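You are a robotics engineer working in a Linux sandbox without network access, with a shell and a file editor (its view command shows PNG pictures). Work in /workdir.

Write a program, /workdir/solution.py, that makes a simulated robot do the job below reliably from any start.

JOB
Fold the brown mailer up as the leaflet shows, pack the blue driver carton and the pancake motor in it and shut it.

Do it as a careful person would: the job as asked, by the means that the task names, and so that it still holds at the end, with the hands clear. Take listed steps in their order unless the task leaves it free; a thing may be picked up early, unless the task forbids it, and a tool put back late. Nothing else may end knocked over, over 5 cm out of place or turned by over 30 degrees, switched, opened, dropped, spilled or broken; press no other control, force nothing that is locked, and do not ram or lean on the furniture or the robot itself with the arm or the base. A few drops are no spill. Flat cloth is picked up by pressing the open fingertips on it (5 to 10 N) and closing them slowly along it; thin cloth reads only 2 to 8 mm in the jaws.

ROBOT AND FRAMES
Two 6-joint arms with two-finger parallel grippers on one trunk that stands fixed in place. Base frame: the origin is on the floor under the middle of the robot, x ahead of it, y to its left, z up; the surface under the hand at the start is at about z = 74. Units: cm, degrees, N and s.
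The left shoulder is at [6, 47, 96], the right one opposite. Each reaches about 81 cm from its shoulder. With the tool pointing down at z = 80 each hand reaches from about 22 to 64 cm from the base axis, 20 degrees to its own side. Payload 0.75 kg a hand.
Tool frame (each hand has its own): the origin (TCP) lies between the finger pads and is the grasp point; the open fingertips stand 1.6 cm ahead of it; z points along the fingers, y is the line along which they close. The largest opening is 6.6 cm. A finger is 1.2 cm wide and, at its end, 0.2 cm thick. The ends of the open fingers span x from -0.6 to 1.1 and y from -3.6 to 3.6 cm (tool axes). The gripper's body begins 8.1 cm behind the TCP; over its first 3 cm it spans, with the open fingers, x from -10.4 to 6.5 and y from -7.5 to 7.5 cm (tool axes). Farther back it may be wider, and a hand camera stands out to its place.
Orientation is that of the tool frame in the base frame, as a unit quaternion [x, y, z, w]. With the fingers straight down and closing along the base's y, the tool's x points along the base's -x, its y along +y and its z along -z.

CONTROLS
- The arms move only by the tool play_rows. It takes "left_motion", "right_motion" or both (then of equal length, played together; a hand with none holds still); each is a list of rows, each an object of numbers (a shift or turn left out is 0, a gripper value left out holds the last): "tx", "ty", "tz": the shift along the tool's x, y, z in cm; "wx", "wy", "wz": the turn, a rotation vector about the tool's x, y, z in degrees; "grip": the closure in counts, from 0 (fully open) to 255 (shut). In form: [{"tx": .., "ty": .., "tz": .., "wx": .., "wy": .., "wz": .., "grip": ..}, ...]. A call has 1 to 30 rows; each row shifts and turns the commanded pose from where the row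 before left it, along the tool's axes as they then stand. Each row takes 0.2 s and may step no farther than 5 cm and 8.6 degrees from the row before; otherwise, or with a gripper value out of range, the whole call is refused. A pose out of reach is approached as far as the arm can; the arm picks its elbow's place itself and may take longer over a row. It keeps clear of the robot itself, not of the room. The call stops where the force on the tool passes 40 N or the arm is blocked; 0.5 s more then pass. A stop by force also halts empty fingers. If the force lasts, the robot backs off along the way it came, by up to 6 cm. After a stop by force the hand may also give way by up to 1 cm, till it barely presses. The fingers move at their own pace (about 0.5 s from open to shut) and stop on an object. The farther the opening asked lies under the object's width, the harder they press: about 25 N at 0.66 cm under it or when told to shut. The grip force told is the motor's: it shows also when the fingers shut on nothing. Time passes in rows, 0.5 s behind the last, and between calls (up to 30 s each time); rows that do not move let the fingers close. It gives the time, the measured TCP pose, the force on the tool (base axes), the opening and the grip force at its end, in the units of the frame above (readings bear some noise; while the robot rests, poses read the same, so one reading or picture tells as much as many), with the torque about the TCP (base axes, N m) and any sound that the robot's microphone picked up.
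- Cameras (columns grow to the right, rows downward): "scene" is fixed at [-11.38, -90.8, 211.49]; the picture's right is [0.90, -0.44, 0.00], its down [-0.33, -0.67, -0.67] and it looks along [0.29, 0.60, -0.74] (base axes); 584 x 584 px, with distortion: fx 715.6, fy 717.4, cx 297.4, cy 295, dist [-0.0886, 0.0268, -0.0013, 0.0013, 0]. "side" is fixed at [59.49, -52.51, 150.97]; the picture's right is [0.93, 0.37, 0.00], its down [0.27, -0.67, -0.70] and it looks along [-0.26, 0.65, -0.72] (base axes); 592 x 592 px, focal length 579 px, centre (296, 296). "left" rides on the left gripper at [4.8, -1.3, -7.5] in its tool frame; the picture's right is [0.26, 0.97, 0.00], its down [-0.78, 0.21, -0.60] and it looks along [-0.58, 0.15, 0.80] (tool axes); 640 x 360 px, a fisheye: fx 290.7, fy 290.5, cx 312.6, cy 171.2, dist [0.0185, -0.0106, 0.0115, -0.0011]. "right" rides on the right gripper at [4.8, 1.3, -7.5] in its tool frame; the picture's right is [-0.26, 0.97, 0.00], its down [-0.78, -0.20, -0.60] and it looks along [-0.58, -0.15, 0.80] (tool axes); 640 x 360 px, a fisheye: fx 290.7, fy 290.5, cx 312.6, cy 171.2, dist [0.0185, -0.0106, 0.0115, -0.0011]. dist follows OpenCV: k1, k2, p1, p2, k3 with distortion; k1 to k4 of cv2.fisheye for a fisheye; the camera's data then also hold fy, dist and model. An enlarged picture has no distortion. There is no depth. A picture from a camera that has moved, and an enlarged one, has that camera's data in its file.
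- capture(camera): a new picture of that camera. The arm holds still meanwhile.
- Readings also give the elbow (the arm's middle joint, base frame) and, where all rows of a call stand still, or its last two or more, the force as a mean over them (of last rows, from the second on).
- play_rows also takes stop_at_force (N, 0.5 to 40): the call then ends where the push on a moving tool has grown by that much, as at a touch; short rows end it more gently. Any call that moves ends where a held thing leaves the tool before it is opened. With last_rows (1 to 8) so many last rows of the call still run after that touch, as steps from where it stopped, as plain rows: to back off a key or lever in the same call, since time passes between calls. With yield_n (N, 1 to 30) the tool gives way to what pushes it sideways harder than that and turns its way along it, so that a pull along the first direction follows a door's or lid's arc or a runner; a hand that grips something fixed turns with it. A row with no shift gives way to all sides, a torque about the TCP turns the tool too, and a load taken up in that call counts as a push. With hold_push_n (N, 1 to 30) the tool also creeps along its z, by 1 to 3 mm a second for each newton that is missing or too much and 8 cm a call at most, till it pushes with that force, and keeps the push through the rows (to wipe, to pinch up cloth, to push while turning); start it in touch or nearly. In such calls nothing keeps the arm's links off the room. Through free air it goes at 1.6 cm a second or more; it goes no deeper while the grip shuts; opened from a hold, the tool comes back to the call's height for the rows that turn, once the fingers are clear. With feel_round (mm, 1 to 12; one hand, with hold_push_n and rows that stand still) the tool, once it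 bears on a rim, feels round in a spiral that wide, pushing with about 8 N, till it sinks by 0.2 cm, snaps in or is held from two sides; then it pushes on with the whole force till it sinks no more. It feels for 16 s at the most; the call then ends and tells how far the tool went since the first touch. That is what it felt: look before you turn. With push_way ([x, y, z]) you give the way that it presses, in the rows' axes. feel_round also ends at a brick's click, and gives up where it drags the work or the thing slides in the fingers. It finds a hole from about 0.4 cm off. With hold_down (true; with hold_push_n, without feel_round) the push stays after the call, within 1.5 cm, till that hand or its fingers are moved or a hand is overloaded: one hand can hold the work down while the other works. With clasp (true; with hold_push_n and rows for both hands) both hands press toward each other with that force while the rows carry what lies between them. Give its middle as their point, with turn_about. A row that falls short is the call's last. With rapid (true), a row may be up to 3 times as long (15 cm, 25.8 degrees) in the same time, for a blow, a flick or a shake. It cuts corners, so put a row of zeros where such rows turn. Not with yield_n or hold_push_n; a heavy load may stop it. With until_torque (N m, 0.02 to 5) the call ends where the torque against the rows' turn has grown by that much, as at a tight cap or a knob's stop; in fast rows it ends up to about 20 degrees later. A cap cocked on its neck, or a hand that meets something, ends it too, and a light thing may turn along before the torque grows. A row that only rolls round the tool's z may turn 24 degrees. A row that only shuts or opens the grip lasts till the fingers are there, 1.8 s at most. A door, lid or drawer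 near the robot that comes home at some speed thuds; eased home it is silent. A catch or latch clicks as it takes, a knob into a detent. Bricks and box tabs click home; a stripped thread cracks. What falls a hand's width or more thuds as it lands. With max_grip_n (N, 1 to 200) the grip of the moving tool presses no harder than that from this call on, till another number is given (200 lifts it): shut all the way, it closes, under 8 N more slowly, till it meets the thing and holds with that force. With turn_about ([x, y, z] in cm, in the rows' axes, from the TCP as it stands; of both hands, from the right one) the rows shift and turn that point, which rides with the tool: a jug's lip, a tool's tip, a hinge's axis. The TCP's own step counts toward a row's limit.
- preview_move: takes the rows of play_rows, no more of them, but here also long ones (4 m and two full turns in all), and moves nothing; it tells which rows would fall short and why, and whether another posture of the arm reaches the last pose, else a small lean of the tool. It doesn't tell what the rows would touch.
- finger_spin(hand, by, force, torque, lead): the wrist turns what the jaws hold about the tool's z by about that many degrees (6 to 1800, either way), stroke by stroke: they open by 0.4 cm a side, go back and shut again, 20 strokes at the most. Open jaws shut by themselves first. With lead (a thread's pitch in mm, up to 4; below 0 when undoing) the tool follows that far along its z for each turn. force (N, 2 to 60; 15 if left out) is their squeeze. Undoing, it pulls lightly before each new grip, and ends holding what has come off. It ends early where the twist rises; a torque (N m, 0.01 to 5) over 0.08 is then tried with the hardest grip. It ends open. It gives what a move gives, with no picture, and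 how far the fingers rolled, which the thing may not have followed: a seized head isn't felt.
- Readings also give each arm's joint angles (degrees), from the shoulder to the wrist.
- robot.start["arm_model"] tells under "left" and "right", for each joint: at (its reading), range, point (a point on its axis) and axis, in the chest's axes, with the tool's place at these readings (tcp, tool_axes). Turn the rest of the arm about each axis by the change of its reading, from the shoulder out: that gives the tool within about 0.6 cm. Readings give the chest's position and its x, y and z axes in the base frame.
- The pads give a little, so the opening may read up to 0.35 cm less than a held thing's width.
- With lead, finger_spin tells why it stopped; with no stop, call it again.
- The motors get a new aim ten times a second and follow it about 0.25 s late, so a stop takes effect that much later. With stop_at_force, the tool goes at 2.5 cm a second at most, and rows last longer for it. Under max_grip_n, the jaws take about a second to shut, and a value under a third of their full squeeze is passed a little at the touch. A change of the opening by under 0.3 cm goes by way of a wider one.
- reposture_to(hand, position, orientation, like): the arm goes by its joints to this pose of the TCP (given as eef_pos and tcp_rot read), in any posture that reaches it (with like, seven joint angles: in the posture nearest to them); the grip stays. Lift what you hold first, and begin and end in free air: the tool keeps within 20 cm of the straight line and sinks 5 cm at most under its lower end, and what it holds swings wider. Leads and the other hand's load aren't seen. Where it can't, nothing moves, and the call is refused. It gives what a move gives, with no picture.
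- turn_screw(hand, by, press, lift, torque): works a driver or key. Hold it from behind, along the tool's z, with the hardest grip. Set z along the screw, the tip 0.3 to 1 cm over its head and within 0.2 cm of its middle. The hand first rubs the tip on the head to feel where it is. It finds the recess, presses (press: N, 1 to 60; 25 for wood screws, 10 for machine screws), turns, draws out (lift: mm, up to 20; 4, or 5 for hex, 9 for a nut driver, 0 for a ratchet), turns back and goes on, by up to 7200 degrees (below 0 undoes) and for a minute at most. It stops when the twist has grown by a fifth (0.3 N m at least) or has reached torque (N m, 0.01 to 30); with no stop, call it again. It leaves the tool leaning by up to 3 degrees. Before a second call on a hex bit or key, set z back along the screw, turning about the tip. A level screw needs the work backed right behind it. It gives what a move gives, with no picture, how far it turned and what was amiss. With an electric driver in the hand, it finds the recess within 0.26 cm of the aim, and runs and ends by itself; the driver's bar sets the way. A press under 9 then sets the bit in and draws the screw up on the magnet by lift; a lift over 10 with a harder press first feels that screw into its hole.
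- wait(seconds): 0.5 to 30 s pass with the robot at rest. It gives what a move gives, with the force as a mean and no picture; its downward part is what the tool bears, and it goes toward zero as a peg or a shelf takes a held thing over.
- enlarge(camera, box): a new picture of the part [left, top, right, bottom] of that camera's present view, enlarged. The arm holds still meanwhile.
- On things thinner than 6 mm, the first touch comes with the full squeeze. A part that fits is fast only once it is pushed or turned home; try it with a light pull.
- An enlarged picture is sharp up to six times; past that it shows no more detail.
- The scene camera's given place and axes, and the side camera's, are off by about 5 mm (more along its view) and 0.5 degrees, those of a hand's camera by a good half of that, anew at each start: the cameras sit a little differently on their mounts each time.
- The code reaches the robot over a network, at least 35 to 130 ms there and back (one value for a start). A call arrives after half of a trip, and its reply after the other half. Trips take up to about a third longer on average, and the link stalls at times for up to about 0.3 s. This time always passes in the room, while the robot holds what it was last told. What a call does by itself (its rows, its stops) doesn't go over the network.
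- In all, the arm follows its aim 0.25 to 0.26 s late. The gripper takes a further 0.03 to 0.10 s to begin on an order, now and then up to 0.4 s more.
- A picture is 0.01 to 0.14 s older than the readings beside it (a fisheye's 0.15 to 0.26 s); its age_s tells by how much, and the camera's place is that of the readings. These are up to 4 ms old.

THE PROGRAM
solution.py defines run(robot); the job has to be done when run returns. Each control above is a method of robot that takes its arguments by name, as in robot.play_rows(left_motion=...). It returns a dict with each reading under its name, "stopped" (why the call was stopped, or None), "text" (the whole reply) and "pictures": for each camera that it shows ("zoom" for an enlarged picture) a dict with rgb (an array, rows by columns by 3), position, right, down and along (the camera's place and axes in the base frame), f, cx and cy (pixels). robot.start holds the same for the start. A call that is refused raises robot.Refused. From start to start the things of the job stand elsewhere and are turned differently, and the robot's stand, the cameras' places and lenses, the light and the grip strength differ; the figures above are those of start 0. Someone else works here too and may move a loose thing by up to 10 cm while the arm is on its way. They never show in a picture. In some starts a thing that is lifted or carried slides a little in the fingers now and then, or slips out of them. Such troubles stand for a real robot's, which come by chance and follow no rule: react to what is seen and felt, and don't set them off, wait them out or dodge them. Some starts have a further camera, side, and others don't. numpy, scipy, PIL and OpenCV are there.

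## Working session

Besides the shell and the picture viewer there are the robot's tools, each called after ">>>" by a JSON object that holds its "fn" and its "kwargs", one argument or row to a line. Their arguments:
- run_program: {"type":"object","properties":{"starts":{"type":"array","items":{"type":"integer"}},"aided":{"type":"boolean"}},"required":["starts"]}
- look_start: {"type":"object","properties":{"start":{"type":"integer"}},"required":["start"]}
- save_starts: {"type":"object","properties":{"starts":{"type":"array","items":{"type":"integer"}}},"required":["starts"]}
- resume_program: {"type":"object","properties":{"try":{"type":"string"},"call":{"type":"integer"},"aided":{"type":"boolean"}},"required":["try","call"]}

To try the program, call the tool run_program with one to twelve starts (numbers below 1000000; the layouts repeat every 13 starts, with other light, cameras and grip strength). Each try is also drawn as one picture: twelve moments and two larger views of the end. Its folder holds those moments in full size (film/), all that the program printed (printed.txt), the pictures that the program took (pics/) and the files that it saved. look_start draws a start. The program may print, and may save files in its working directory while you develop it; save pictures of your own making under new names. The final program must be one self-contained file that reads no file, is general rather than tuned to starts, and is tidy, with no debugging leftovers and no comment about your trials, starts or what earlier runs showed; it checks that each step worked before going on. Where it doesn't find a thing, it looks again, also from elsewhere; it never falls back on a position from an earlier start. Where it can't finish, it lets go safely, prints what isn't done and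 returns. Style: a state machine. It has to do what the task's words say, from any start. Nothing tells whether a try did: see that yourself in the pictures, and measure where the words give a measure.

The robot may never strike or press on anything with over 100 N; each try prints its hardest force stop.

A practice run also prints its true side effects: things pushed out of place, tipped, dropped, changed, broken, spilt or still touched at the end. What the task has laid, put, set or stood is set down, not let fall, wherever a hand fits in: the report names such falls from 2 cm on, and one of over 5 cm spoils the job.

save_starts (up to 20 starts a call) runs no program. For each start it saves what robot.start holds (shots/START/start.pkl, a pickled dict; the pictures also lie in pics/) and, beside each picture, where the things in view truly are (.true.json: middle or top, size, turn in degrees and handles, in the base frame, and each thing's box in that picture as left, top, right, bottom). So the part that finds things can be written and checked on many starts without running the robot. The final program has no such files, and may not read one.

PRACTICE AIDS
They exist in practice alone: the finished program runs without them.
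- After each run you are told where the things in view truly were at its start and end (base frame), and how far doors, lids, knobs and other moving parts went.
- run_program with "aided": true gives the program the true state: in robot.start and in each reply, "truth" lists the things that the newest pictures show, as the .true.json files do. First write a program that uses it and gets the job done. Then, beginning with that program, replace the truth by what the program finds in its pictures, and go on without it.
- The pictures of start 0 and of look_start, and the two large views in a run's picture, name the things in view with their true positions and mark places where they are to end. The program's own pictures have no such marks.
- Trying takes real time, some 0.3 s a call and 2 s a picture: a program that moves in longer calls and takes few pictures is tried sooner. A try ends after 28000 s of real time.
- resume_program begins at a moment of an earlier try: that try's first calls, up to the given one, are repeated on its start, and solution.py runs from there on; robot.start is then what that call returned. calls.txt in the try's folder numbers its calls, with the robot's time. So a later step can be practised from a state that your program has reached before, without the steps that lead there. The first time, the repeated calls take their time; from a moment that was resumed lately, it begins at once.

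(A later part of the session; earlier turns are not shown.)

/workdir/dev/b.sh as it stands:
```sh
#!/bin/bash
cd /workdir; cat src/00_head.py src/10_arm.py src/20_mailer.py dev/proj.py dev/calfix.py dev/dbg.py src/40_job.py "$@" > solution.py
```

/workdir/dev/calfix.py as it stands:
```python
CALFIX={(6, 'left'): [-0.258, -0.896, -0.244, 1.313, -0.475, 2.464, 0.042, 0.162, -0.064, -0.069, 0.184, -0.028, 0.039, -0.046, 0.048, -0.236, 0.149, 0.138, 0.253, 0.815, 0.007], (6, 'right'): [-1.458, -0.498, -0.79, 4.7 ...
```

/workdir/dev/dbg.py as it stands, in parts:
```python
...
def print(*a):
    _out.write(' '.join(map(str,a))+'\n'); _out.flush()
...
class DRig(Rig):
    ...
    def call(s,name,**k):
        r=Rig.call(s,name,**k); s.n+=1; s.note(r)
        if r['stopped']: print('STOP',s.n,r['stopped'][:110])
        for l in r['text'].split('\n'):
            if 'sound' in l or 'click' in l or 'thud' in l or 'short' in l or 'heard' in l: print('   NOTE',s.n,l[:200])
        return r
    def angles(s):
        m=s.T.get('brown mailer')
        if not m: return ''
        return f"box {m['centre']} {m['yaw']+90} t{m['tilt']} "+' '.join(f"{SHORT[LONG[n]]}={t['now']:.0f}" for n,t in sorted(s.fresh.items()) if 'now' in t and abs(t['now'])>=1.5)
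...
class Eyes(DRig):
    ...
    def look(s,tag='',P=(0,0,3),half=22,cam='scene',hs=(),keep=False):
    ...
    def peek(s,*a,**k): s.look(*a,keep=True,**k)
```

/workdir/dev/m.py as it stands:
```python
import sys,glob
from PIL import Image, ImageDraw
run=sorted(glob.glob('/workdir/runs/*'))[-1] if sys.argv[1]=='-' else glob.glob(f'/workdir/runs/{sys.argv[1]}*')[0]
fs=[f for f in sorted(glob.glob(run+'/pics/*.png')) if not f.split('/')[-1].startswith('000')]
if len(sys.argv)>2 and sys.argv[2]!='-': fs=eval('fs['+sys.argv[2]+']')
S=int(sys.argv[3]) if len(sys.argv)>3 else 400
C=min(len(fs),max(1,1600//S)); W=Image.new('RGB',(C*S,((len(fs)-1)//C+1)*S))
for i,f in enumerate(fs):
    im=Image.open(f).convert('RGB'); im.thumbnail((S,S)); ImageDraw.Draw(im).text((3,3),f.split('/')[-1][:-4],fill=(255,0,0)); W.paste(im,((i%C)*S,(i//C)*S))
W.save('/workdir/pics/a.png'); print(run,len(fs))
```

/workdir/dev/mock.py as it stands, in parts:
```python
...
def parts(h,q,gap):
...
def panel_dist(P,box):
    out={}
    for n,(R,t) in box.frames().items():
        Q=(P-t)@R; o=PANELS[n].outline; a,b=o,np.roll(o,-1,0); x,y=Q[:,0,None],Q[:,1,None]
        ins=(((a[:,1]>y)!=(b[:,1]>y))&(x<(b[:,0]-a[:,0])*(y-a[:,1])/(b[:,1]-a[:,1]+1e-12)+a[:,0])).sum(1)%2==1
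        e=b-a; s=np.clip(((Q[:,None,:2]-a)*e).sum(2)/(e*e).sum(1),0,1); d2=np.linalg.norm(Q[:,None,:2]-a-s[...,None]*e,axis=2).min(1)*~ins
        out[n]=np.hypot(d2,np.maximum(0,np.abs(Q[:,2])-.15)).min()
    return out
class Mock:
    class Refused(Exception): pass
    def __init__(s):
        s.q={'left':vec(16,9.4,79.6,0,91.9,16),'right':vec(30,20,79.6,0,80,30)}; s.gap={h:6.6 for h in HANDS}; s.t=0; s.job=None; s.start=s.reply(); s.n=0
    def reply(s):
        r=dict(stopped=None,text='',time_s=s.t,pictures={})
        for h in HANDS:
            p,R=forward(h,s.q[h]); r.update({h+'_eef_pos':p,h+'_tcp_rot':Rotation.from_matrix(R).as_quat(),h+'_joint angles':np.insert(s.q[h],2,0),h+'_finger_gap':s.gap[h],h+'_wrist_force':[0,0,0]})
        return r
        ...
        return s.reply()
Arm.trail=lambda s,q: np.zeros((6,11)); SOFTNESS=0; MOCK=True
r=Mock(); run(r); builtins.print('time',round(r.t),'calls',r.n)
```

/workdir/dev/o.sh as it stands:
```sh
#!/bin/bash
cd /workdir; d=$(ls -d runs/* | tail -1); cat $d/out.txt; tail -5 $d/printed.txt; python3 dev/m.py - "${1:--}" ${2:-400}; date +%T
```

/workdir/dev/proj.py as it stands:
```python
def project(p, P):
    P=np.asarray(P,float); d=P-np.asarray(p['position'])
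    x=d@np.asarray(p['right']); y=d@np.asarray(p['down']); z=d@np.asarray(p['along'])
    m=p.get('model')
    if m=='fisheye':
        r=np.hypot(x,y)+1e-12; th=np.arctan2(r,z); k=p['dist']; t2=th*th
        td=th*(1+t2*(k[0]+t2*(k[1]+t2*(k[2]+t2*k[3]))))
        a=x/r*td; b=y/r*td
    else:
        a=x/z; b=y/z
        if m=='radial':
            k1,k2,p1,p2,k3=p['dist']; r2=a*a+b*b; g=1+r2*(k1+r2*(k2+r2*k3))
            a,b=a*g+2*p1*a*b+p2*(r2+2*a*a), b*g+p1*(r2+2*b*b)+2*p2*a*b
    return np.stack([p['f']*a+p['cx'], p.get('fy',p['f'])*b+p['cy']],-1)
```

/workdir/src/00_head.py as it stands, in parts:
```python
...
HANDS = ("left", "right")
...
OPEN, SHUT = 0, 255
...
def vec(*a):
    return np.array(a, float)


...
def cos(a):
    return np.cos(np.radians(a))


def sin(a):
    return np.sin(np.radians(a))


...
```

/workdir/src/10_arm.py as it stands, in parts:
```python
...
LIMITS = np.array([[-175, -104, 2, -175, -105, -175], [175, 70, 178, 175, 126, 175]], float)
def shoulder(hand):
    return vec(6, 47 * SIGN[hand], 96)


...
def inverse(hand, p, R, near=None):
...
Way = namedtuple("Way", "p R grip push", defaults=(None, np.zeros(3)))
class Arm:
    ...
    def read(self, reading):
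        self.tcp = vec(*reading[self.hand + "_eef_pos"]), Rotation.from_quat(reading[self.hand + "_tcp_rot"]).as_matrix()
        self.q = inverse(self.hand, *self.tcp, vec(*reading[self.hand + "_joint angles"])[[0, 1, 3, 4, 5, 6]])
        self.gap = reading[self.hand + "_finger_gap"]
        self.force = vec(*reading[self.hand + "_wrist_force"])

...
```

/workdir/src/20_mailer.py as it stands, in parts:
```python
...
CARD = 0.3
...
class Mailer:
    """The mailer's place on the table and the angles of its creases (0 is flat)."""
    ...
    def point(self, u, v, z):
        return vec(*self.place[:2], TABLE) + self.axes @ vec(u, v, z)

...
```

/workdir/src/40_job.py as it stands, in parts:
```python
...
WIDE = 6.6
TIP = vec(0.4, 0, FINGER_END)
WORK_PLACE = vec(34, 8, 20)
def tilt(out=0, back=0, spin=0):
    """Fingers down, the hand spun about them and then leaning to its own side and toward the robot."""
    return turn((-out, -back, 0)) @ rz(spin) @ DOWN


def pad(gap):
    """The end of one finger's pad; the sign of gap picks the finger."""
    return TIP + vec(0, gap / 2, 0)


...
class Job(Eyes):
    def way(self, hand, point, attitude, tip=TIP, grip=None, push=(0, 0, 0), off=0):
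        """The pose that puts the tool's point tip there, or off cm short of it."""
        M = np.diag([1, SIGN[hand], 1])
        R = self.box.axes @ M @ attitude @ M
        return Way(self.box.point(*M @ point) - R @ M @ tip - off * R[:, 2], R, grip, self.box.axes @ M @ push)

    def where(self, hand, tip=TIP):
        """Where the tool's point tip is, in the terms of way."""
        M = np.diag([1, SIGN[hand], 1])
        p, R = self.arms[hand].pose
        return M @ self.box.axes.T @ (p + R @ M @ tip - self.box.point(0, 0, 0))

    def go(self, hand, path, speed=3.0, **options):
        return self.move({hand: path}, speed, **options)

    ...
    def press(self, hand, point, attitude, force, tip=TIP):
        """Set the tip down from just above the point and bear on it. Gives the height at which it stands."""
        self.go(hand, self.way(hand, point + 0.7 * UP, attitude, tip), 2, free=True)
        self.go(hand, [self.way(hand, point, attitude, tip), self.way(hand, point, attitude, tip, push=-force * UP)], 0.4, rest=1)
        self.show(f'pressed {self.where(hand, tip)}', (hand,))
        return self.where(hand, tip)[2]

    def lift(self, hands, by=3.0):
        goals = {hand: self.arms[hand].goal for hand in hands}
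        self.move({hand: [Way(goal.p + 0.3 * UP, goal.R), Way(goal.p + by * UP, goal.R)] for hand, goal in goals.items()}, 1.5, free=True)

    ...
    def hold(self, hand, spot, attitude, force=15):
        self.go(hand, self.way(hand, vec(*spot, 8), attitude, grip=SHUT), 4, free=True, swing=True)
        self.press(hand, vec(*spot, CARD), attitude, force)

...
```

```bash
cd /workdir && dev/o.sh
```

```text
[1 36s] start | box [33.8, 8.5, 74.2] 19.0 t0 Rfe=8
[5 44s] pressed [-7.43 13.53  0.51] | l e=[0.06 0.06 0.21] F=[-4  8 23] 
[8 49s] in | l e=[0.07 0.04 0.21] F=[-5  7 25] | r e=[ 0.27 -0.22 -0.04] F=[-3 -5  4] | box [33.8, 8.4, 74.4] 19.0 t1 Rfe=24
[10 50s] under | l e=[0.07 0.04 0.21] F=[-6  7 25] | r e=[ 0.12 -0.12  0.  ] F=[-3 -6  4] | box [33.8, 8.4, 74.9] 19.0 t4 Lbe=3 Lfe=4 Lo=4 Rfe=28
[12 52s] free | l e=[ 0.05  0.1  -0.03] F=[ 4 -3 -6] | r e=[-0.15  0.04  0.  ] F=[-3 -5  4] | box [33.7, 8.8, 75.6] 19.0 t4 Rfe=18
[15 58s] pressed [ 0.8  -3.35  0.63] | l e=[ 0.11 -0.32  0.32] F=[-2 -2 19] 
[16 58s] held | l e=[ 0.11 -0.32  0.32] F=[-2 -2 19] | r e=[-0.03  0.   -0.22] F=[-1 -2 -1] | box [34.0, 8.6, 74.3] 18.0 t1 B=2 F=9 Rfe=35
[18 59s] 35 | l e=[ 0.14 -0.32  0.33] F=[-2  1 22] | r e=[-0.14 -0.26 -0.67] F=[  0   1 -16] | box [34.0, 8.6, 74.3] 18.0 t2 B=2 F=29 Rfe=37
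[20 61s] 65 | l e=[ 0.2  -0.28  0.35] F=[-1 -1 19] | r e=[-0.1  -0.43 -0.75] F=[ -3  -2 -15] | box [34.0, 8.7, 74.3] 18.0 t2 B=2 F=64 Rfe=35
[22 62s] 90 | l e=[0.49 0.01 0.2 ] F=[-1 -1 20] | r e=[ 0.25 -0.38 -0.38] F=[-9 -8  1] | box [34.3, 8.9, 74.1] 19.0 t0 F=94 Rfe=21
[24 67s] over | l e=[2.42 1.46 0.15] F=[ 2  7 21] | r e=[-0.49 -0.09  0.65] F=[-17 -21  20] | box [36.1, 10.1, 74.1] 27.0 t0 F=97 Rfe=19 Rt=2
[26 70s] front done | box [36.1, 10.1, 74.1] 27.0 t0 F=53 Rfe=17
/workdir/runs/032_start7 10
19:58:02
```

```bash
cd /workdir && python3 - <<'E'
s=open('dev/mock.py').read()
i=s.index('class Mock:')
head=s[:i]; rest=s[i:]
open('dev/geo.py','w').write(head+'''
MOCK=True
class G(Job):
    def __init__(s,place=WORK_PLACE,**ang):
        s.box=Mailer(*place,{k.replace('_',' '):v for k,v in ang.items()})
def check(h,w,box,gap=0,skip=(),tips=False,others=None,near=None):
    """clearances of a pose: dict name->margin (>=0 fine)"""
    q=inverse(h,w.p,w.R,near); out={}
    out['reach']=57.5-np.linalg.norm(w.p-20*w.R[:,2]-shoulder(h)); out['q5']=(abs(q[4])-18)/10
    out['lim']=(np.minimum(q-LIMITS[0],LIMITS[1]-q).min()-5)/10
    P=parts(h,q,gap); X=np.vstack([v for k,v in P.items() if k!='tips'])
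    out['table']=X[:,2].min()-74.5
    out['stand']=np.maximum(X[:,0]-18.0,X[:,2]-85.5).min()
    X=X[X[:,2]<101]
    for n,d in panel_dist(X,box).items():
        if n not in skip: out[n]=d-.4
    if tips:
        for n,d in panel_dist(P['tips'],box).items():
            if n not in tips and n not in skip: out[n]=min(out[n],d-.2)
    if others is not None: out['hands']=cKDTree(others).query(X)[0].min()-1.5
    return out,q,np.vstack(list(P.values()))
def worst(o,n=3): return ', '.join(f'{k} {v:.1f}' for k,v in sorted(o.items(),key=lambda kv:kv[1])[:n])
import builtins; print=builtins.print
''')
open('dev/mock.py','w').write("exec(open('/workdir/dev/geo.py').read())\n"+rest)
E
cat > /tmp/s1.py <<'E'
exec(open('/workdir/dev/geo.py').read())
import itertools
for front,tip in ((37,(-3,3)),(37,(-3,-2)),(86,(-2,3)),(86,(-2,-3))):
  g=G(front=front); res=[]
  for out,back,spin in itertools.product((0,15,30,45),(0,10,20,30,40),(0,45,90,135,180,-135,-90,-45)):
    w=g.way('right',vec(*[tip[0],-tip[1]],.3),tilt(out,back,spin))
    o,q,X=check('right',w,g.box,tips=('floor',),skip=('back','lid','tuck','left wing','right wing','left back ear','right back ear'))
    if min(o.values())<0: continue
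    B=(X-g.box.point(5.9,0,0))@g.box.axes; r=np.hypot(B[:,0],B[:,2]); a=np.degrees(np.arctan2(B[:,2],B[:,0])); v=np.abs(B[:,1])
    k=((r<24)&(v<9.2))|((r<17.5)&(v<15.5))
    res.append(((a-np.degrees(.7/r))[k].min(),out,back,spin,q.round(),worst(o)))
  print(front,tip)
  for r in sorted(res,key=lambda r:-r[0])[:6]: print('  ',round(r[0]),*r[1:])
E
time python3 /tmp/s1.py
```

```text
37 (-3, 3)
   117 15 30 90 [ 71.  50.  78. -34.  25. 169.] lim 0.1, front 0.4, q5 0.7
   117 0 30 90 [ 75.  57.  62. -33.  48. 165.] stand 0.0, lim 0.5, front 1.1
   117 15 30 -90 [ 72.  51.  76. -33.  26. -12.] stand 0.5, front 0.7, q5 0.8
   116 15 20 135 [  69.   51.   71.   -9.   33. -170.] lim 0.0, front 1.0, q5 1.5
   114 0 20 135 [  72.   59.   53.  -19.   56. -163.] lim 0.6, stand 0.9, reach 0.9
   111 30 10 180 [  62.   51.   75.   32.   30. -162.] lim 0.8, q5 1.2, stand 1.3
37 (-3, -2)
   124 0 40 90 [  75.   49.   83.  -59.   38. -170.] lim 0.0, front 0.1, stand 0.3
   121 0 30 135 [  72.   49.   78.  -38.   40. -146.] front 0.1, stand 1.0, lim 1.6
   117 0 30 -90 [ 72.  50.  76. -37.  41. -12.] stand 1.0, front 1.1, lim 1.5
   117 0 30 90 [ 72.  49.  78. -38.  40. 169.] lim 0.1, front 1.1, stand 1.7
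   117 15 30 -90 [ 68.  45.  89. -39.  19.  -8.] q5 0.1, front 0.6, right front ear 1.5
   114 0 20 135 [  69.   51.   70.  -21.   47. -163.] lim 0.7, front 1.1, stand 2.6
86 (-2, 3)
   96 30 0 180 [  59.   57.   62.   33.   47. -161.] front 0.4, lim 0.8, right front ear 1.3
   88 30 0 -90 [ 59.  58.  59.  32.  48. -70.] front 0.3, lim 0.7, reach 2.1
   82 15 10 0 [65. 58. 56.  5. 49. 42.] front 0.2, lim 0.7, reach 1.4
   80 30 10 0 [61. 53. 70. 30. 32. 19.] front 0.2, right front ear 0.5, lim 1.2
   66 30 0 0 [58. 58. 59. 32. 48. 20.] lim 0.7, front 1.2, reach 2.0
86 (-2, -3)
   97 0 10 90 [ 65.  55.  60.  -8.  58. 138.] front 0.0, lim 1.0, reach 2.3
   97 0 10 -90 [ 65.  56.  57.  -8.  59. -41.] front 0.0, lim 0.9, reach 1.7
   96 15 0 180 [  58.   54.   64.   15.   54. -150.] front 0.5, lim 1.1, right front ear 1.4
   88 15 0 -90 [ 58.  55.  62.  14.  55. -59.] lim 1.0, front 1.1, right front ear 1.7
   88 15 0 90 [ 58.  54.  64.  15.  54. 120.] front 1.1, lim 1.1, right front ear 1.8
   88 30 0 -90 [ 54.  51.  74.  37.  44. -81.] front 0.3, right front ear 0.6, lim 1.4
real	0m26.898s
user	0m26.784s
sys	0m0.108s
```

```bash
cd /workdir && sed -n 44,47p runs/032_start7/calls.txt; cat > dev/r.py <<'E'

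def run(robot):
    j=Job(robot); P=(-8,-9,2); j.look('start',P,10,hs=HANDS)
    g=j.arms['right'].goal; b=j.box.axes
    back=[Way(g.p+b@vec(-2,0,-0.4),g.R),Way(g.p+b@vec(-4,0,-2),g.R),Way(g.p+b@vec(-4.5,0,-2.7),g.R)]
    for dwell in (0,0,8,30,30):
        if dwell: j.call('wait',seconds=dwell)
        j.peek(f'held {dwell}',P,10,hs=HANDS)
        j.go('right',back,1.5)
        j.peek('rest',P,10)
        if dwell==30:
            j.call('wait',seconds=15); j.peek('rest later',P,10)
        j.go('right',back[1::-1]+[g],1.5)
E
dev/b.sh dev/r.py
```

```text
44 61.0 s enlarge
45 62.2 s play_rows
46 62.3 s enlarge
47 67.0 s play_rows
```

>>> {"fn": "resume_program", "kwargs": {
  "try": "032_start7",
  "call": 46,
  "aided": true
}}

```text
start 7: the program ran to its end; ended at 181 s after 28 calls; force stops 0; side effects: spares box is still touched; spares box front is still touched; spares box right front ear is still touched; picture: runs/033_start7/film.png
truly, at the start (base frame, cm): brown mailer middle [30.1, 9.2, 74.1], turned -80.0 degrees; blue driver carton middle [46.9, 43.0, 74.9], turned -20.0 degrees; brown mailer inside top [30.5, 9.3, 74.3], turned -80.0 degrees; pancake motor middle [35.3, -25.2, 74.9], turned -84.0 degrees; brown mailer left lid wing middle [45.8, 23.3, 74.1], turned to 0.0 degrees (shut 90.0, open 0.0); brown mailer right outer wall middle [32.4, -3.6, 74.1], turned to -0.0 degrees (shut 90.0, open 0.0); brown mailer right front ear middle [23.5, -4.3, 74.1], turned to -0.0 degrees (shut 90.0, open 0.0); brown mailer right wall top middle [33.0, -7.0, 74.1], turned to 0.0 degrees (shut 90.0, open 0.0); brown mailer left back ear middle [36.7, 22.7, 74.1], turned to 0.0 degrees (shut 90.0, open 0.0); brown mailer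 right inner wall middle [33.7, -10.4, 74.1], turned to 0.0 degrees (shut 90.0, open 0.0); brown mailer front wall middle [21.2, 7.6, 74.1], turned to 0.0 degrees (shut 90.0, open 0.0); brown mailer right back ear middle [41.0, -1.1, 74.1], turned to 0.0 degrees (shut 90.0, open 0.0); brown mailer left inner wall middle [26.5, 28.8, 74.1], turned to 0.0 degrees (shut 90.0, open 0.0); brown mailer left wall top middle [27.2, 25.4, 74.1], turned to 0.0 degrees (shut 90.0, open 0.0); brown mailer back wall middle [39.0, 10.8, 74.1], turned to -0.0 degrees (shut 90.0, open 0.0); brown mailer left outer wall middle [27.8, 22.0, 74.1], turned to -0.0 degrees (shut 90.0, open 0.0)
truly, at the end (base frame, cm): brown mailer middle [34.4, 8.9, 74.1], turned -70.0 degrees; blue driver carton middle [46.9, 43.0, 74.9], turned -20.0 degrees; brown mailer inside top [34.8, 9.1, 74.3], turned -70.0 degrees; pancake motor middle [35.3, -25.2, 74.9], turned -84.0 degrees; brown mailer right front ear middle [34.0, -3.9, 77.1], turned to 19.5 degrees (shut 90.0, open 0.0); brown mailer front wall middle [29.1, 7.0, 77.3], turned to 94.8 degrees (shut 90.0, open 0.0); brown mailer back wall middle [42.9, 12.0, 74.1], turned to 0.0 degrees (shut 90.0, open 0.0); brown mailer right outer wall middle [38.9, -3.3, 74.1], turned to 0.0 degrees (shut 90.0, open 0.0); brown mailer right back ear middle [46.9, 0.6, 74.2], turned to 0.1 degrees (shut 90.0, open 0.0); brown mailer right wall top middle [40.1, -6.6, 74.2], turned to 0.3 degrees (shut 90.0, open 0.0); brown mailer right inner wall middle [41.2, -9.8, 74.2], turned to -0.0 degrees (shut 90.0, open 0.0); brown mailer left outer wall middle [30.0, 21.1, 74.2], turned to 0.3 degrees (shut 90.0, open 0.0); brown mailer left front ear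 middle [25.0, 18.4, 77.2], turned to -0.0 degrees (shut 90.0, open 0.0); brown mailer left back ear middle [38.6, 23.4, 74.2], turned to 1.1 degrees (shut 90.0, open 0.0); brown mailer lid middle [51.3, 15.1, 74.2], turned to -0.0 degrees (shut 90.0, open 0.0); brown mailer right lid wing middle [55.1, 4.7, 74.2], turned to 0.1 degrees (shut 90.0, open 0.0)
truly, parts that move: brown mailer left lid wing turns from 90 (shut) to 0 (open) degrees: 0 at the start, 0 to 0 on the way, 0 at the end; brown mailer right outer wall turns from 90 (shut) to 0 (open) degrees: -0 at the start, -0.2 to 0.3 on the way, 0 at the end; brown mailer right front ear turns from 90 (shut) to 0 (open) degrees: -0 at the start, -0 to 36.7 on the way, 19.5 at the end; brown mailer right wall top turns from 90 (shut) to 0 (open) degrees: 0 at the start, 0 to 0.3 on the way, 0.3 at the end; brown mailer left back ear turns from 90 (shut) to 0 (open) degrees: 0 at the start, 0 to 3.3 on the way, 1.1 at the end; brown mailer right inner wall turns from 90 (shut) to 0 (open) degrees: 0 at the start, 0 to 0 on the way, -0 at the end; brown mailer front wall turns from 90 (shut) to 0 (open) degrees: 0 at the start, 0 to 97 on the way, 94.8 at the end; brown mailer right back ear turns from 90 (shut) to 0 (open) degrees: 0 at the start, 0 to 0.2 on the way, 0.1 at the end
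```

```bash
cd /workdir && dev/o.sh
```

```text
[1 62s] start | l e=[0. 0. 0.] F=[-1  0 18] | r e=[0. 0. 0.] F=[-10  -9   1] | box [34.3, 8.9, 74.1] 20.0 t0 F=93 Rfe=22
[2 62s] held 0 | l e=[0. 0. 0.] F=[-1  0 18] | r e=[0. 0. 0.] F=[-10  -9   1] | box [34.3, 8.9, 74.1] 20.0 t0 F=93 Rfe=21
[4 64s] rest | box [34.3, 8.9, 74.1] 20.0 t0 F=50 Rfe=21
[6 66s] held 0 | l e=[ 0.   -0.   -0.01] F=[ 0  2 19] | r e=[ 0.26 -0.1  -0.41] F=[ -9 -10   4] | box [34.3, 8.9, 74.1] 20.0 t0 F=95 Rfe=20
[8 68s] rest | box [34.3, 8.9, 74.1] 20.0 t0 F=50 Rfe=19
[11 78s] held 8 | l e=[ 0.02  0.01 -0.01] F=[-1  3 19] | r e=[ 0.42 -0.05 -0.39] F=[-7 -8  3] | box [34.3, 8.9, 74.1] 20.0 t0 F=96 Rfe=19
[13 80s] rest | box [34.3, 8.9, 74.1] 20.0 t0 F=56 Rfe=17
[16 112s] held 30 | l e=[ 0.05  0.07 -0.02] F=[-1  3 20] | r e=[ 0.51  0.04 -0.27] F=[-5 -8  4] | box [34.4, 8.9, 74.1] 20.0 t0 F=97 Rfe=18
[18 114s] rest | box [34.4, 8.9, 74.1] 20.0 t0 F=56 Rfe=17
[20 130s] rest later | box [34.4, 8.9, 74.1] 20.0 t0 F=56 Rfe=17
[23 162s] held 30 | l e=[ 0.08  0.09 -0.02] F=[ 0  3 20] | r e=[ 0.57  0.04 -0.24] F=[-5 -6  4] | box [34.4, 8.9, 74.1] 20.0 t0 F=97 Rfe=18
[25 164s] rest | box [34.4, 8.9, 74.1] 20.0 t0 F=56 Rfe=17
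[27 179s] rest later | box [34.4, 8.9, 74.1] 20.0 t0 F=56 Rfe=17
/workdir/runs/033_start7 14
20:09:48
```

```bash
cd /workdir && cat > dev/r.py <<'E'

def run(robot):
    j=Job(robot); P=(-6,-9,3); j.look('start',P,10,hs=HANDS)
    hand,finger='right',pad(WIDE)
    def arc(angle, r=5.0, push=0, down=0, v=8.7):
        return j.way(hand, (-5.9 - r * cos(angle), v, r * sin(angle)), tilt(46,3), finger, push=push*vec(sin(angle), 0, cos(angle))+down*vec(cos(angle),0,-sin(angle)))
    g=j.arms['right'].goal; b=j.box.axes
    j.go('right',[Way(g.p+b@vec(-2,0,-0.4),g.R),Way(g.p+b@vec(-4,0,-2),g.R),Way(g.p+b@vec(-5,0,-2.7),g.R)],1.5,free=True)
    j.lift(['left'],3)
    j.look('rest',P,10)
    j.press('left',vec(2,-3,CARD),tilt(40,-14),15)
    j.go('left',j.way('left',(2,-3,CARD),tilt(40,-14),push=(-4,0,-15)))
    M=lambda a: 0.0128*(0.42*a+8)
    T=lambda a: M(a)/0.054
    j.go(hand,[arc(40,5,v=9.2)],1.5,free=True)
    j.go(hand,[arc(a,5,T(a)*min(1,(a-45)/45)*.8,0,9.2) for a in (55,70,85)],1)
    j.peek('85',P,10,hs=HANDS)
    j.go(hand,[arc(a,5,T(a)*.8,T(a)*.4,9.2) for a in (100,112,125)],1)
    j.peek(f'125 {j.where(hand,finger)}',P,10,hs=HANDS)
    j.lift(['left'],3)
    j.peek(f'alone {j.where(hand,finger)}',P,10,hs=HANDS)
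    for a in (118,112,106,100,94):
        j.go(hand,arc(a,5,T(a)*.7,T(a)*.6,9.2),.5)
        j.peek(f'{a} {j.where(hand,finger)}',P,10,hs=HANDS)
E
dev/b.sh dev/r.py
```

```text
(no output)
```

>>> {"fn": "resume_program", "kwargs": {
  "try": "032_start7",
  "call": 46,
  "aided": true
}}

```text
start 7: the program ran to its end; ended at 84 s after 24 calls; force stops 0; side effects: none; picture: runs/034_start7/film.png
truly, at the start (base frame, cm): brown mailer middle [30.1, 9.2, 74.1], turned -80.0 degrees; blue driver carton middle [46.9, 43.0, 74.9], turned -20.0 degrees; brown mailer inside top [30.5, 9.3, 74.3], turned -80.0 degrees; pancake motor middle [35.3, -25.2, 74.9], turned -84.0 degrees; brown mailer left lid wing middle [45.8, 23.3, 74.1], turned to 0.0 degrees (shut 90.0, open 0.0); brown mailer right outer wall middle [32.4, -3.6, 74.1], turned to -0.0 degrees (shut 90.0, open 0.0); brown mailer right front ear middle [23.5, -4.3, 74.1], turned to -0.0 degrees (shut 90.0, open 0.0); brown mailer right wall top middle [33.0, -7.0, 74.1], turned to 0.0 degrees (shut 90.0, open 0.0); brown mailer left back ear middle [36.7, 22.7, 74.1], turned to 0.0 degrees (shut 90.0, open 0.0); brown mailer right inner wall middle [33.7, -10.4, 74.1], turned to 0.0 degrees (shut 90.0, open 0.0); brown mailer front wall middle [21.2, 7.6, 74.1], turned to 0.0 degrees (shut 90.0, open 0.0); brown mailer right back ear middle [41.0, -1.1, 74.1], turned to 0.0 degrees (shut 90.0, open 0.0); brown mailer left inner wall middle [26.5, 28.8, 74.1], turned to 0.0 degrees (shut 90.0, open 0.0); brown mailer left wall top middle [27.2, 25.4, 74.1], turned to 0.0 degrees (shut 90.0, open 0.0); brown mailer back wall middle [39.0, 10.8, 74.1], turned to -0.0 degrees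 (shut 90.0, open 0.0); brown mailer left outer wall middle [27.8, 22.0, 74.1], turned to -0.0 degrees (shut 90.0, open 0.0)
truly, at the end (base frame, cm): brown mailer middle [37.3, 11.3, 74.2], turned -55.0 degrees; blue driver carton middle [46.9, 43.0, 74.9], turned -20.0 degrees; brown mailer inside top [37.6, 11.6, 74.3], turned -55.0 degrees; pancake motor middle [35.3, -25.2, 74.9], turned -84.0 degrees; brown mailer front wall middle [30.9, 6.9, 76.6], turned to 53.1 degrees (shut 90.0, open 0.0); brown mailer right front ear middle [38.3, -2.5, 77.1], turned to 17.9 degrees (shut 90.0, open 0.0); brown mailer back wall middle [44.7, 16.5, 74.2], turned to 0.0 degrees (shut 90.0, open 0.0); brown mailer right outer wall middle [44.7, 0.7, 74.2], turned to -0.0 degrees (shut 90.0, open 0.0); brown mailer left front ear middle [24.0, 16.8, 76.6], turned to -0.1 degrees (shut 90.0, open 0.0); brown mailer left outer wall middle [29.8, 22.0, 74.2], turned to 0.0 degrees (shut 90.0, open 0.0); brown mailer right wall top middle [46.7, -2.2, 74.2], turned to 0.9 degrees (shut 90.0, open 0.0); brown mailer right back ear middle [51.5, 6.5, 74.2], turned to 0.2 degrees (shut 90.0, open 0.0); brown mailer left back ear middle [37.6, 26.4, 74.2], turned to 1.1 degrees (shut 90.0, open 0.0); brown mailer right inner wall middle [48.7, -5.0, 74.2], turned to -0.0 degrees (shut 90.0, open 0.0); brown mailer left wall top middle [27.8, 24.8, 74.2], turned to 0.5 degrees (shut 90.0, open 0.0); brown mailer lid middle [52.0, 21.6, 74.2], turned to 0.0 degrees (shut 90.0, open 0.0)
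truly, parts that move: brown mailer left lid wing turns from 90 (shut) to 0 (open) degrees: 0 at the start, 0 to 0 on the way, 0 at the end; brown mailer right outer wall turns from 90 (shut) to 0 (open) degrees: -0 at the start, -1 to 0.2 on the way, -0 at the end; brown mailer right front ear turns from 90 (shut) to 0 (open) degrees: -0 at the start, -0 to 37.7 on the way, 17.9 at the end; brown mailer right wall top turns from 90 (shut) to 0 (open) degrees: 0 at the start, 0 to 2.3 on the way, 0.9 at the end; brown mailer left back ear turns from 90 (shut) to 0 (open) degrees: 0 at the start, 0 to 1.2 on the way, 1.1 at the end; brown mailer right inner wall turns from 90 (shut) to 0 (open) degrees: 0 at the start, 0 to 0 on the way, -0 at the end; brown mailer front wall turns from 90 (shut) to 0 (open) degrees: 0 at the start, 0 to 99.4 on the way, 53.1 at the end; brown mailer right back ear turns from 90 (shut) to 0 (open) degrees: 0 at the start, 0 to 0.2 on the way, 0.2 at the end
```

```bash
cd /workdir && dev/o.sh
```

```text
[1 62s] start | l e=[0. 0. 0.] F=[-1  0 18] | r e=[0. 0. 0.] F=[-10  -9   1] | box [34.3, 8.9, 74.1] 20.0 t0 F=93 Rfe=22
[4 66s] rest | box [33.6, 9.6, 74.1] 20.0 t0 F=46 Rfe=17
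[6 70s] pressed [ 1.89 -3.28  0.51] | l e=[ 0.01 -0.3   0.21] F=[-4  2 19] 
[10 74s] 85 | l e=[-0.   -0.31  0.2 ] F=[ 0  3 19] | r e=[ 0.57 -0.15  0.15] F=[-11  -9   2] | box [33.9, 9.4, 74.2] 20.0 t0 F=97 Rfe=19
[12 76s] 125 [-3.95  9.57  3.5 ] | l e=[1.12 0.54 0.18] F=[ 3  6 21] | r e=[-0.6  -0.57 -0.63] F=[-18 -20  19] | box [34.9, 9.9, 74.2] 25.0 t0 F=99 Rfe=19 Rt=2
[14 78s] alone [-2.47 10.85  2.87] | l e=[ 0.05  0.19 -0.11] F=[ 4 -4 -6] | r e=[ 1.11 -1.27 -1.26] F=[-6 -6  3] | box [37.3, 11.2, 74.2] 35.0 t0 F=57 Rfe=19
[16 79s] 118 [-3.25 10.59  3.08] | l e=[ 0.04  0.19 -0.09] F=[ 4 -4 -7] | r e=[ 0.76 -1.11 -1.37] F=[ 6  5 -7] | box [37.2, 11.3, 74.2] 35.0 t0 F=53 Rfe=18
[18 80s] 112 [-3.39 10.68  3.46] | l e=[ 0.03  0.19 -0.07] F=[ 4 -3 -7] | r e=[ 1.09 -1.08 -1.21] F=[ 8  7 -6] | box [37.3, 11.3, 74.2] 35.0 t0 F=53 Rfe=18
[20 81s] 106 [-3.61 10.75  3.9 ] | l e=[ 0.02  0.16 -0.07] F=[ 4 -3 -6] | r e=[ 1.38 -1.06 -0.94] F=[ 8  6 -6] | box [37.3, 11.3, 74.2] 35.0 t0 F=53 Rfe=18
[22 82s] 100 [-3.91 10.74  4.18] | l e=[ 0.02  0.16 -0.05] F=[ 3 -4 -5] | r e=[ 1.59 -1.   -0.76] F=[ 9  7 -6] | box [37.3, 11.3, 74.2] 35.0 t0 F=53 Rfe=18
[24 83s] 94 [-4.3  10.71  4.52] | l e=[ 0.01  0.16 -0.03] F=[ 4 -2 -6] | r e=[ 1.69 -0.95 -0.48] F=[ 7  7 -6] | box [37.3, 11.3, 74.2] 35.0 t0 F=53 Rfe=18
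/workdir/runs/034_start7 11
20:13:50
```

```bash
cd /workdir && cat > dev/r.py <<'E'

def run(robot):
    j=Job(robot); P=(-7,-9,3); j.look('start',P,10,hs=HANDS)
    if MOCK: j.box.angles.update({'front':46,'right front ear':17})
    j.moving={'front','right front ear'}
    hand,finger='right',pad(WIDE)
    def arc(angle, r=5.0, push=0, down=0, v=8.7,att=tilt(46,3),tip=finger,grip=None):
        return j.way(hand, (-5.9 - r * cos(angle), v, r * sin(angle)), att, tip, grip,push=push*vec(sin(angle), 0, cos(angle))+down*vec(cos(angle),0,-sin(angle)))
    def ear(e,r=3.8,d=4.6,a=46):
        return j.way(hand,vec(-5.9-r*cos(a),9.48+d*cos(e),r*sin(a))+d*sin(e)*vec(sin(a),0,cos(a)),tilt(15,-20),TIP,SHUT)
    if not MOCK: j.go(hand,[arc(20,v=9),arc(20,v=18)],2,free=True)
    j.press('left',vec(2,-3,CARD),tilt(40,-14),15)
    j.go(hand,[j.way(hand,(-6,17,9),tilt(15,-20),grip=SHUT),ear(50)],2,free=True)
    for e in (-20,-45):
        j.go(hand,[ear(10),ear(e)],1,rest=8)
        j.peek(f'ear {e}',P,10,hs=HANDS)
        j.go(hand,[ear(10),ear(40)],1.5,free=True)
        j.peek(f'ear rest',P,10)
    j.go(hand,[j.way(hand,(-8,19,8),tilt(30,0),grip=OPEN),arc(15,v=18),arc(15,v=10)],2,free=True)
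    j.go('left',j.way('left',(2,-3,CARD),tilt(40,-14),push=(-4,0,-15)))
    M=lambda a: 0.0128*(0.42*a+8)
    T=lambda a: M(a)/0.054
    att=lambda a: tilt(np.interp(a,(30,70),(50,10)),np.interp(a,(30,50,70,150),(3,3,22,10)))
    j.go(hand,[arc(15,v=9.0),arc(40,5,v=9.0)],1.5,free=True)
    j.go(hand,[arc(a,5,T(a)*min(1,(a-45)/45)*.8,0,9.) for a in (55,70,85)],1)
    j.peek('85',P,10,hs=HANDS)
    j.go(hand,[arc(a,5,T(a)*.8,T(a)*.4,9.) for a in (100,112)],1)
    j.peek(f'112 {j.where(hand,finger)}',P,10,hs=HANDS)
    j.go(hand,[arc(a,5,T(a)*.8,T(a)*.4,9.) for a in (125,140)],1)
    j.peek(f'140 {j.where(hand,finger)}',P,10,hs=HANDS)
E
dev/b.sh dev/r.py; python3 dev/mock.py
```

```text
1 press:479 [ 40  39 106  83  31 -13] l fingers-table 0.3; l fingers-floor 0.0
2 press:480 [ 40  40 105  85  31 -15] l fingers-table -0.4; l fingers-floor 0.0; l fingers-back 0.3
[2 7s] pressed [ 2.  -3.   0.3] | l e=[-0.  0. -0.] F=[0 0 0] 
9  [ 40  40 105  85  31 -15] l fingers-table -0.4; l fingers-floor 0.0; l fingers-back 0.3
time 34 calls 13
```

>>> {"fn": "resume_program", "kwargs": {
  "try": "034_start7",
  "call": 50,
  "aided": true
}}

```text
start 7: the program ran to its end; ended at 98 s after 22 calls; force stops 0; side effects: spares box is still touched; picture: runs/035_start7/film.png
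truly, at the start (base frame, cm): brown mailer middle [30.1, 9.2, 74.1], turned -80.0 degrees; blue driver carton middle [46.9, 43.0, 74.9], turned -20.0 degrees; brown mailer inside top [30.5, 9.3, 74.3], turned -80.0 degrees; pancake motor middle [35.3, -25.2, 74.9], turned -84.0 degrees; brown mailer left lid wing middle [45.8, 23.3, 74.1], turned to 0.0 degrees (shut 90.0, open 0.0); brown mailer right outer wall middle [32.4, -3.6, 74.1], turned to -0.0 degrees (shut 90.0, open 0.0); brown mailer right front ear middle [23.5, -4.3, 74.1], turned to -0.0 degrees (shut 90.0, open 0.0); brown mailer right wall top middle [33.0, -7.0, 74.1], turned to 0.0 degrees (shut 90.0, open 0.0); brown mailer left back ear middle [36.7, 22.7, 74.1], turned to 0.0 degrees (shut 90.0, open 0.0); brown mailer right inner wall middle [33.7, -10.4, 74.1], turned to 0.0 degrees (shut 90.0, open 0.0); brown mailer front wall middle [21.2, 7.6, 74.1], turned to 0.0 degrees (shut 90.0, open 0.0); brown mailer right back ear middle [41.0, -1.1, 74.1], turned to 0.0 degrees (shut 90.0, open 0.0); brown mailer left inner wall middle [26.5, 28.8, 74.1], turned to 0.0 degrees (shut 90.0, open 0.0); brown mailer left wall top middle [27.2, 25.4, 74.1], turned to 0.0 degrees (shut 90.0, open 0.0); brown mailer back wall middle [39.0, 10.8, 74.1], turned to -0.0 degrees (shut 90.0, open 0.0); brown mailer left outer wall middle [27.8, 22.0, 74.1], turned to -0.0 degrees (shut 90.0, open 0.0)
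truly, at the end (base frame, cm): brown mailer middle [34.9, 10.7, 74.1], turned -79.0 degrees; blue driver carton middle [46.9, 43.0, 74.9], turned -20.0 degrees; brown mailer inside top [35.2, 10.8, 74.3], turned -79.0 degrees; pancake motor middle [35.3, -25.2, 74.9], turned -84.0 degrees; brown mailer right outer wall middle [37.4, -2.0, 74.1], turned to 0.0 degrees (shut 90.0, open 0.0); brown mailer right front ear middle [29.5, -2.3, 76.9], turned to 33.2 degrees (shut 90.0, open 0.0); brown mailer back wall middle [43.7, 12.5, 74.2], turned to 0.0 degrees (shut 90.0, open 0.0); brown mailer right wall top middle [38.1, -5.4, 74.2], turned to 0.3 degrees (shut 90.0, open 0.0); brown mailer right inner wall middle [38.8, -8.8, 74.2], turned to -0.0 degrees (shut 90.0, open 0.0); brown mailer front wall middle [26.4, 9.0, 75.6], turned to 28.5 degrees (shut 90.0, open 0.0); brown mailer right back ear middle [46.0, 0.6, 74.2], turned to 0.2 degrees (shut 90.0, open 0.0); brown mailer left outer wall middle [32.3, 23.5, 74.2], turned to 0.3 degrees (shut 90.0, open 0.0); brown mailer left back ear middle [41.2, 24.4, 74.2], turned to 1.0 degrees (shut 90.0, open 0.0); brown mailer lid middle [52.4, 14.3, 74.2], turned to -0.0 degrees (shut 90.0, open 0.0); brown mailer left front ear middle [24.1, 20.9, 75.6], turned to -0.0 degrees (shut 90.0, open 0.0); brown mailer right lid wing middle [54.7, 3.5, 74.2], turned to 0.1 degrees (shut 90.0, open 0.0)
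truly, parts that move: brown mailer left lid wing turns from 90 (shut) to 0 (open) degrees: 0 at the start, 0 to 0 on the way, 0 at the end; brown mailer right outer wall turns from 90 (shut) to 0 (open) degrees: -0 at the start, -0 to 0.2 on the way, 0 at the end; brown mailer right front ear turns from 90 (shut) to 0 (open) degrees: -0 at the start, -2.2 to 68.9 on the way, 33.2 at the end; brown mailer right wall top turns from 90 (shut) to 0 (open) degrees: 0 at the start, 0 to 0.3 on the way, 0.3 at the end; brown mailer left back ear turns from 90 (shut) to 0 (open) degrees: 0 at the start, 0 to 1.2 on the way, 1 at the end; brown mailer right inner wall turns from 90 (shut) to 0 (open) degrees: 0 at the start, 0 to 0 on the way, -0 at the end; brown mailer front wall turns from 90 (shut) to 0 (open) degrees: 0 at the start, 0 to 92.9 on the way, 28.5 at the end; brown mailer right back ear turns from 90 (shut) to 0 (open) degrees: 0 at the start, 0 to 0.2 on the way, 0.2 at the end
```

```bash
cd /workdir && dev/o.sh
```

```text
[1 66s] start | l e=[0. 0. 0.] F=[ 5 -5 -7] | r e=[0. 0. 0.] F=[1 0 4] | box [33.6, 9.6, 74.1] 20.0 t0 F=46 Rfe=17
[4 72s] pressed [ 2.05 -3.15  0.49] | l e=[ 0.1  -0.12  0.19] F=[-4  4 19] 
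[7 78s] ear -20 | l e=[ 0.11 -0.13  0.18] F=[-4  4 20] | r e=[ 0.44 -0.06  0.37] F=[ 9  7 -4] | box [33.7, 9.5, 74.1] 20.0 t0 F=27 Rfe=-2
[9 80s] ear rest | box [33.7, 9.5, 74.1] 20.0 t0 F=34 Rfe=5
[11 84s] ear -45 | l e=[ 0.11 -0.14  0.18] F=[-3  3 19] | r e=[ 0.58 -0.25  0.13] F=[2 0 5] | box [33.7, 9.5, 74.1] 20.0 t0 
[13 86s] ear rest | box [33.7, 9.5, 74.1] 20.0 t0 F=17 Rfe=5
[18 94s] 85 | l e=[0.89 0.48 0.18] F=[ 2  6 19] | r e=[ 1.88 -0.56  0.42] F=[-6 -7  3] | box [34.9, 10.7, 74.1] 11.0 t0 F=37 Rfe=69
[20 96s] 112 [-2.93 10.76  3.73] | l e=[0.89 0.48 0.18] F=[ 2  6 18] | r e=[ 1.63 -1.22 -0.93] F=[-7 -5  2] | box [34.9, 10.7, 74.1] 11.0 t0 F=28 Rfe=33
[22 97s] 140 [-2.27 10.52  1.33] | l e=[0.89 0.47 0.18] F=[ 2  6 18] | r e=[ 0.36 -1.35 -1.93] F=[-7 -6  4] | box [34.9, 10.7, 74.1] 11.0 t0 F=28 Rfe=33
/workdir/runs/035_start7 9
20:17:04
```

```bash
cd /workdir && cat > dev/r.py <<'E'

def run(robot):
    j=Job(robot); P=(-7,-9,3); j.look('start',P,10,hs=HANDS)
    if MOCK: j.box.angles.update({'front':17,'right front ear':5})
    j.moving={'front','right front ear'}
    hand,finger='right',pad(-WIDE)
    def arc(angle, r=5.0, push=0, down=0, v=6.5,grip=None):
        att=tilt(np.interp(angle, (70, 150), (8, 28)), np.interp(angle, (0, 50, 100,150), (12, 22, 10,0)), -90)
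        return j.way(hand, (-5.9 - r * cos(angle), v, r * sin(angle)), att, finger, grip,push=push*vec(sin(angle), 0, cos(angle))+down*vec(cos(angle),0,-sin(angle)))
    j.lift(HANDS,4)
    j.hold('left',(2,-3),tilt(40,-14),15)
    j.go('left',j.way('left',(2,-3,CARD),tilt(40,-14),push=(-3,0,-15)))
    j.go(hand,[arc(45,12,grip=OPEN),arc(20,8),arc(5,7.2)],2,free=True,swing=True)
    M=lambda a: 0.0128*(0.42*a+8)
    T=lambda a: M(a)/0.06*.8
    j.go(hand,[arc(5,5.9),arc(20,5.6,2),arc(40,5.4,T(40))],.6)
    j.peek('40',P,10,hs=HANDS)
    j.go(hand,[arc(a,5.2,T(a)) for a in (55,70,85)],1)
    j.peek('85',P,10,hs=HANDS)
    for a in (100,115,130,145):
        j.go(hand,arc(a,5.2,T(a),T(a)*.3),1)
        j.peek(f'{a} {j.where(hand,finger)}',P,10,hs=HANDS)
E
dev/b.sh dev/r.py; python3 dev/mock.py
```

```text
[4 10s] pressed [ 2.  -3.   0.3] | l e=[-0.  0.  0.] F=[0 0 0] 
6  [ 67  37  96  -7  33 -37] r rail-stand 0.1
7  [ 67  34  95 -17  33 -30] r rail-stand 0.6
time 26 calls 12
```

>>> {"fn": "resume_program", "kwargs": {
  "try": "035_start7",
  "call": 63,
  "aided": true
}}

```text
start 7: the program ran to its end; ended at 109 s after 19 calls; force stops 1, the hardest at 40 N; side effects: spares box is still touched; spares box front is still touched; picture: runs/036_start7/film.png
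truly, at the start (base frame, cm): brown mailer middle [30.1, 9.2, 74.1], turned -80.0 degrees; blue driver carton middle [46.9, 43.0, 74.9], turned -20.0 degrees; brown mailer inside top [30.5, 9.3, 74.3], turned -80.0 degrees; pancake motor middle [35.3, -25.2, 74.9], turned -84.0 degrees; brown mailer left lid wing middle [45.8, 23.3, 74.1], turned to 0.0 degrees (shut 90.0, open 0.0); brown mailer right outer wall middle [32.4, -3.6, 74.1], turned to -0.0 degrees (shut 90.0, open 0.0); brown mailer right front ear middle [23.5, -4.3, 74.1], turned to -0.0 degrees (shut 90.0, open 0.0); brown mailer right wall top middle [33.0, -7.0, 74.1], turned to 0.0 degrees (shut 90.0, open 0.0); brown mailer left back ear middle [36.7, 22.7, 74.1], turned to 0.0 degrees (shut 90.0, open 0.0); brown mailer right inner wall middle [33.7, -10.4, 74.1], turned to 0.0 degrees (shut 90.0, open 0.0); brown mailer front wall middle [21.2, 7.6, 74.1], turned to 0.0 degrees (shut 90.0, open 0.0); brown mailer right back ear middle [41.0, -1.1, 74.1], turned to 0.0 degrees (shut 90.0, open 0.0); brown mailer left inner wall middle [26.5, 28.8, 74.1], turned to 0.0 degrees (shut 90.0, open 0.0); brown mailer left wall top middle [27.2, 25.4, 74.1], turned to 0.0 degrees (shut 90.0, open 0.0); brown mailer back wall middle [39.0, 10.8, 74.1], turned to -0.0 degrees (shut 90.0, open 0.0); brown mailer left outer wall middle [27.8, 22.0, 74.1], turned to -0.0 degrees (shut 90.0, open 0.0)
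truly, at the end (base frame, cm): brown mailer middle [33.4, 10.0, 74.1], turned -70.0 degrees; blue driver carton middle [46.9, 43.0, 74.9], turned -20.0 degrees; brown mailer inside top [33.8, 10.2, 74.3], turned -70.0 degrees; pancake motor middle [35.3, -25.2, 74.9], turned -84.0 degrees; brown mailer right front ear middle [33.4, -2.2, 77.1], turned to -39.5 degrees (shut 90.0, open 0.0); brown mailer right outer wall middle [37.8, -2.2, 74.2], turned to 0.4 degrees (shut 90.0, open 0.0); brown mailer back wall middle [42.0, 13.1, 74.1], turned to 0.0 degrees (shut 90.0, open 0.0); brown mailer front wall middle [30.4, 9.0, 75.8], turned to 149.1 degrees (shut 90.0, open 0.0); brown mailer right wall top middle [39.0, -5.5, 74.2], turned to 1.2 degrees (shut 90.0, open 0.0); brown mailer right back ear middle [45.9, 1.7, 74.2], turned to 0.2 degrees (shut 90.0, open 0.0); brown mailer right inner wall middle [40.2, -8.7, 74.3], turned to -0.0 degrees (shut 90.0, open 0.0); brown mailer lid middle [50.3, 16.1, 74.2], turned to 0.0 degrees (shut 90.0, open 0.0); brown mailer left back ear middle [37.7, 24.5, 74.2], turned to 1.1 degrees (shut 90.0, open 0.0); brown mailer left front ear middle [25.6, 19.5, 77.1], turned to -39.5 degrees (shut 90.0, open 0.0); brown mailer left outer wall middle [29.0, 22.3, 74.2], turned to 0.0 degrees (shut 90.0, open 0.0); brown mailer right lid wing middle [54.1, 5.7, 74.2], turned to 0.1 degrees (shut 90.0, open 0.0)
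truly, parts that move: brown mailer left lid wing turns from 90 (shut) to 0 (open) degrees: 0 at the start, 0 to 0 on the way, 0 at the end; brown mailer right outer wall turns from 90 (shut) to 0 (open) degrees: -0 at the start, -0 to 0.4 on the way, 0.4 at the end; brown mailer right front ear turns from 90 (shut) to 0 (open) degrees: -0 at the start, -40.6 to 22 on the way, -39.5 at the end; brown mailer right wall top turns from 90 (shut) to 0 (open) degrees: 0 at the start, 0 to 1.3 on the way, 1.2 at the end; brown mailer left back ear turns from 90 (shut) to 0 (open) degrees: 0 at the start, 0 to 1.2 on the way, 1.1 at the end; brown mailer right inner wall turns from 90 (shut) to 0 (open) degrees: 0 at the start, 0 to 0 on the way, -0 at the end; brown mailer front wall turns from 90 (shut) to 0 (open) degrees: 0 at the start, 0 to 149.4 on the way, 149.1 at the end; brown mailer right back ear turns from 90 (shut) to 0 (open) degrees: 0 at the start, 0 to 0.2 on the way, 0.2 at the end
```

```bash
cd /workdir && dev/o.sh
```

```text
[1 86s] start | l e=[0. 0. 0.] F=[-3  3 19] | r e=[0. 0. 0.] F=[-8 -8  2] | box [33.7, 9.5, 74.1] 20.0 t0 F=17 Rfe=5
[5 94s] pressed [ 2.2  -3.16  0.47] | l e=[ 0.24 -0.08  0.17] F=[-5  6 22] 
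[9 102s] 40 | l e=[ 0.24 -0.1   0.18] F=[-1  5 22] | r e=[ 0.71 -0.23 -0.32] F=[ 3 12 -6] | box [33.3, 10.0, 74.1] 20.0 t0 F=50 Rfe=5
[11 104s] 85 | l e=[ 0.25 -0.11  0.18] F=[-2  4 21] | r e=[ 0.78 -0.35 -0.6 ] F=[ -9 -10   2] | box [33.3, 10.0, 74.1] 20.0 t0 F=97 Rfe=5
[13 105s] 100 [-4.6   7.    4.33] | l e=[ 0.25 -0.11  0.18] F=[-1  4 21] | r e=[ 0.58 -0.45 -0.8 ] F=[-10  -9   4] | box [33.3, 10.0, 74.1] 20.0 t0 F=111 Rfe=4
[15 107s] 115 [-3.28  7.5   3.35] | l e=[ 0.26 -0.11  0.17] F=[-2  5 23] | r e=[ 0.78 -0.93 -1.37] F=[-10  -7   4] | box [33.3, 10.0, 74.1] 20.0 t0 F=134
[17 108s] 130 [-2.79  7.48  2.87] | l e=[ 0.27 -0.09  0.16] F=[-1  4 21] | r e=[ 0.17 -1.06 -1.17] F=[-13 -14  16] | box [33.3, 10.0, 74.1] 20.0 t0 F=143 Lfe=-16 Rfe=-17
STOP 18 stopped in row 2 (right hand): the force on the tool passed its limit at 40 N (the readings are from after the
[19 109s] 145 [-2.41  7.45  2.55] | l e=[0. 0. 0.] F=[-2  4  4] | r e=[0. 0. 0.] F=[6 6 4] | box [33.4, 10.0, 74.1] 20.0 t0 F=149 Lfe=-40 Rfe=-40
/workdir/runs/036_start7 8
20:19:58
```

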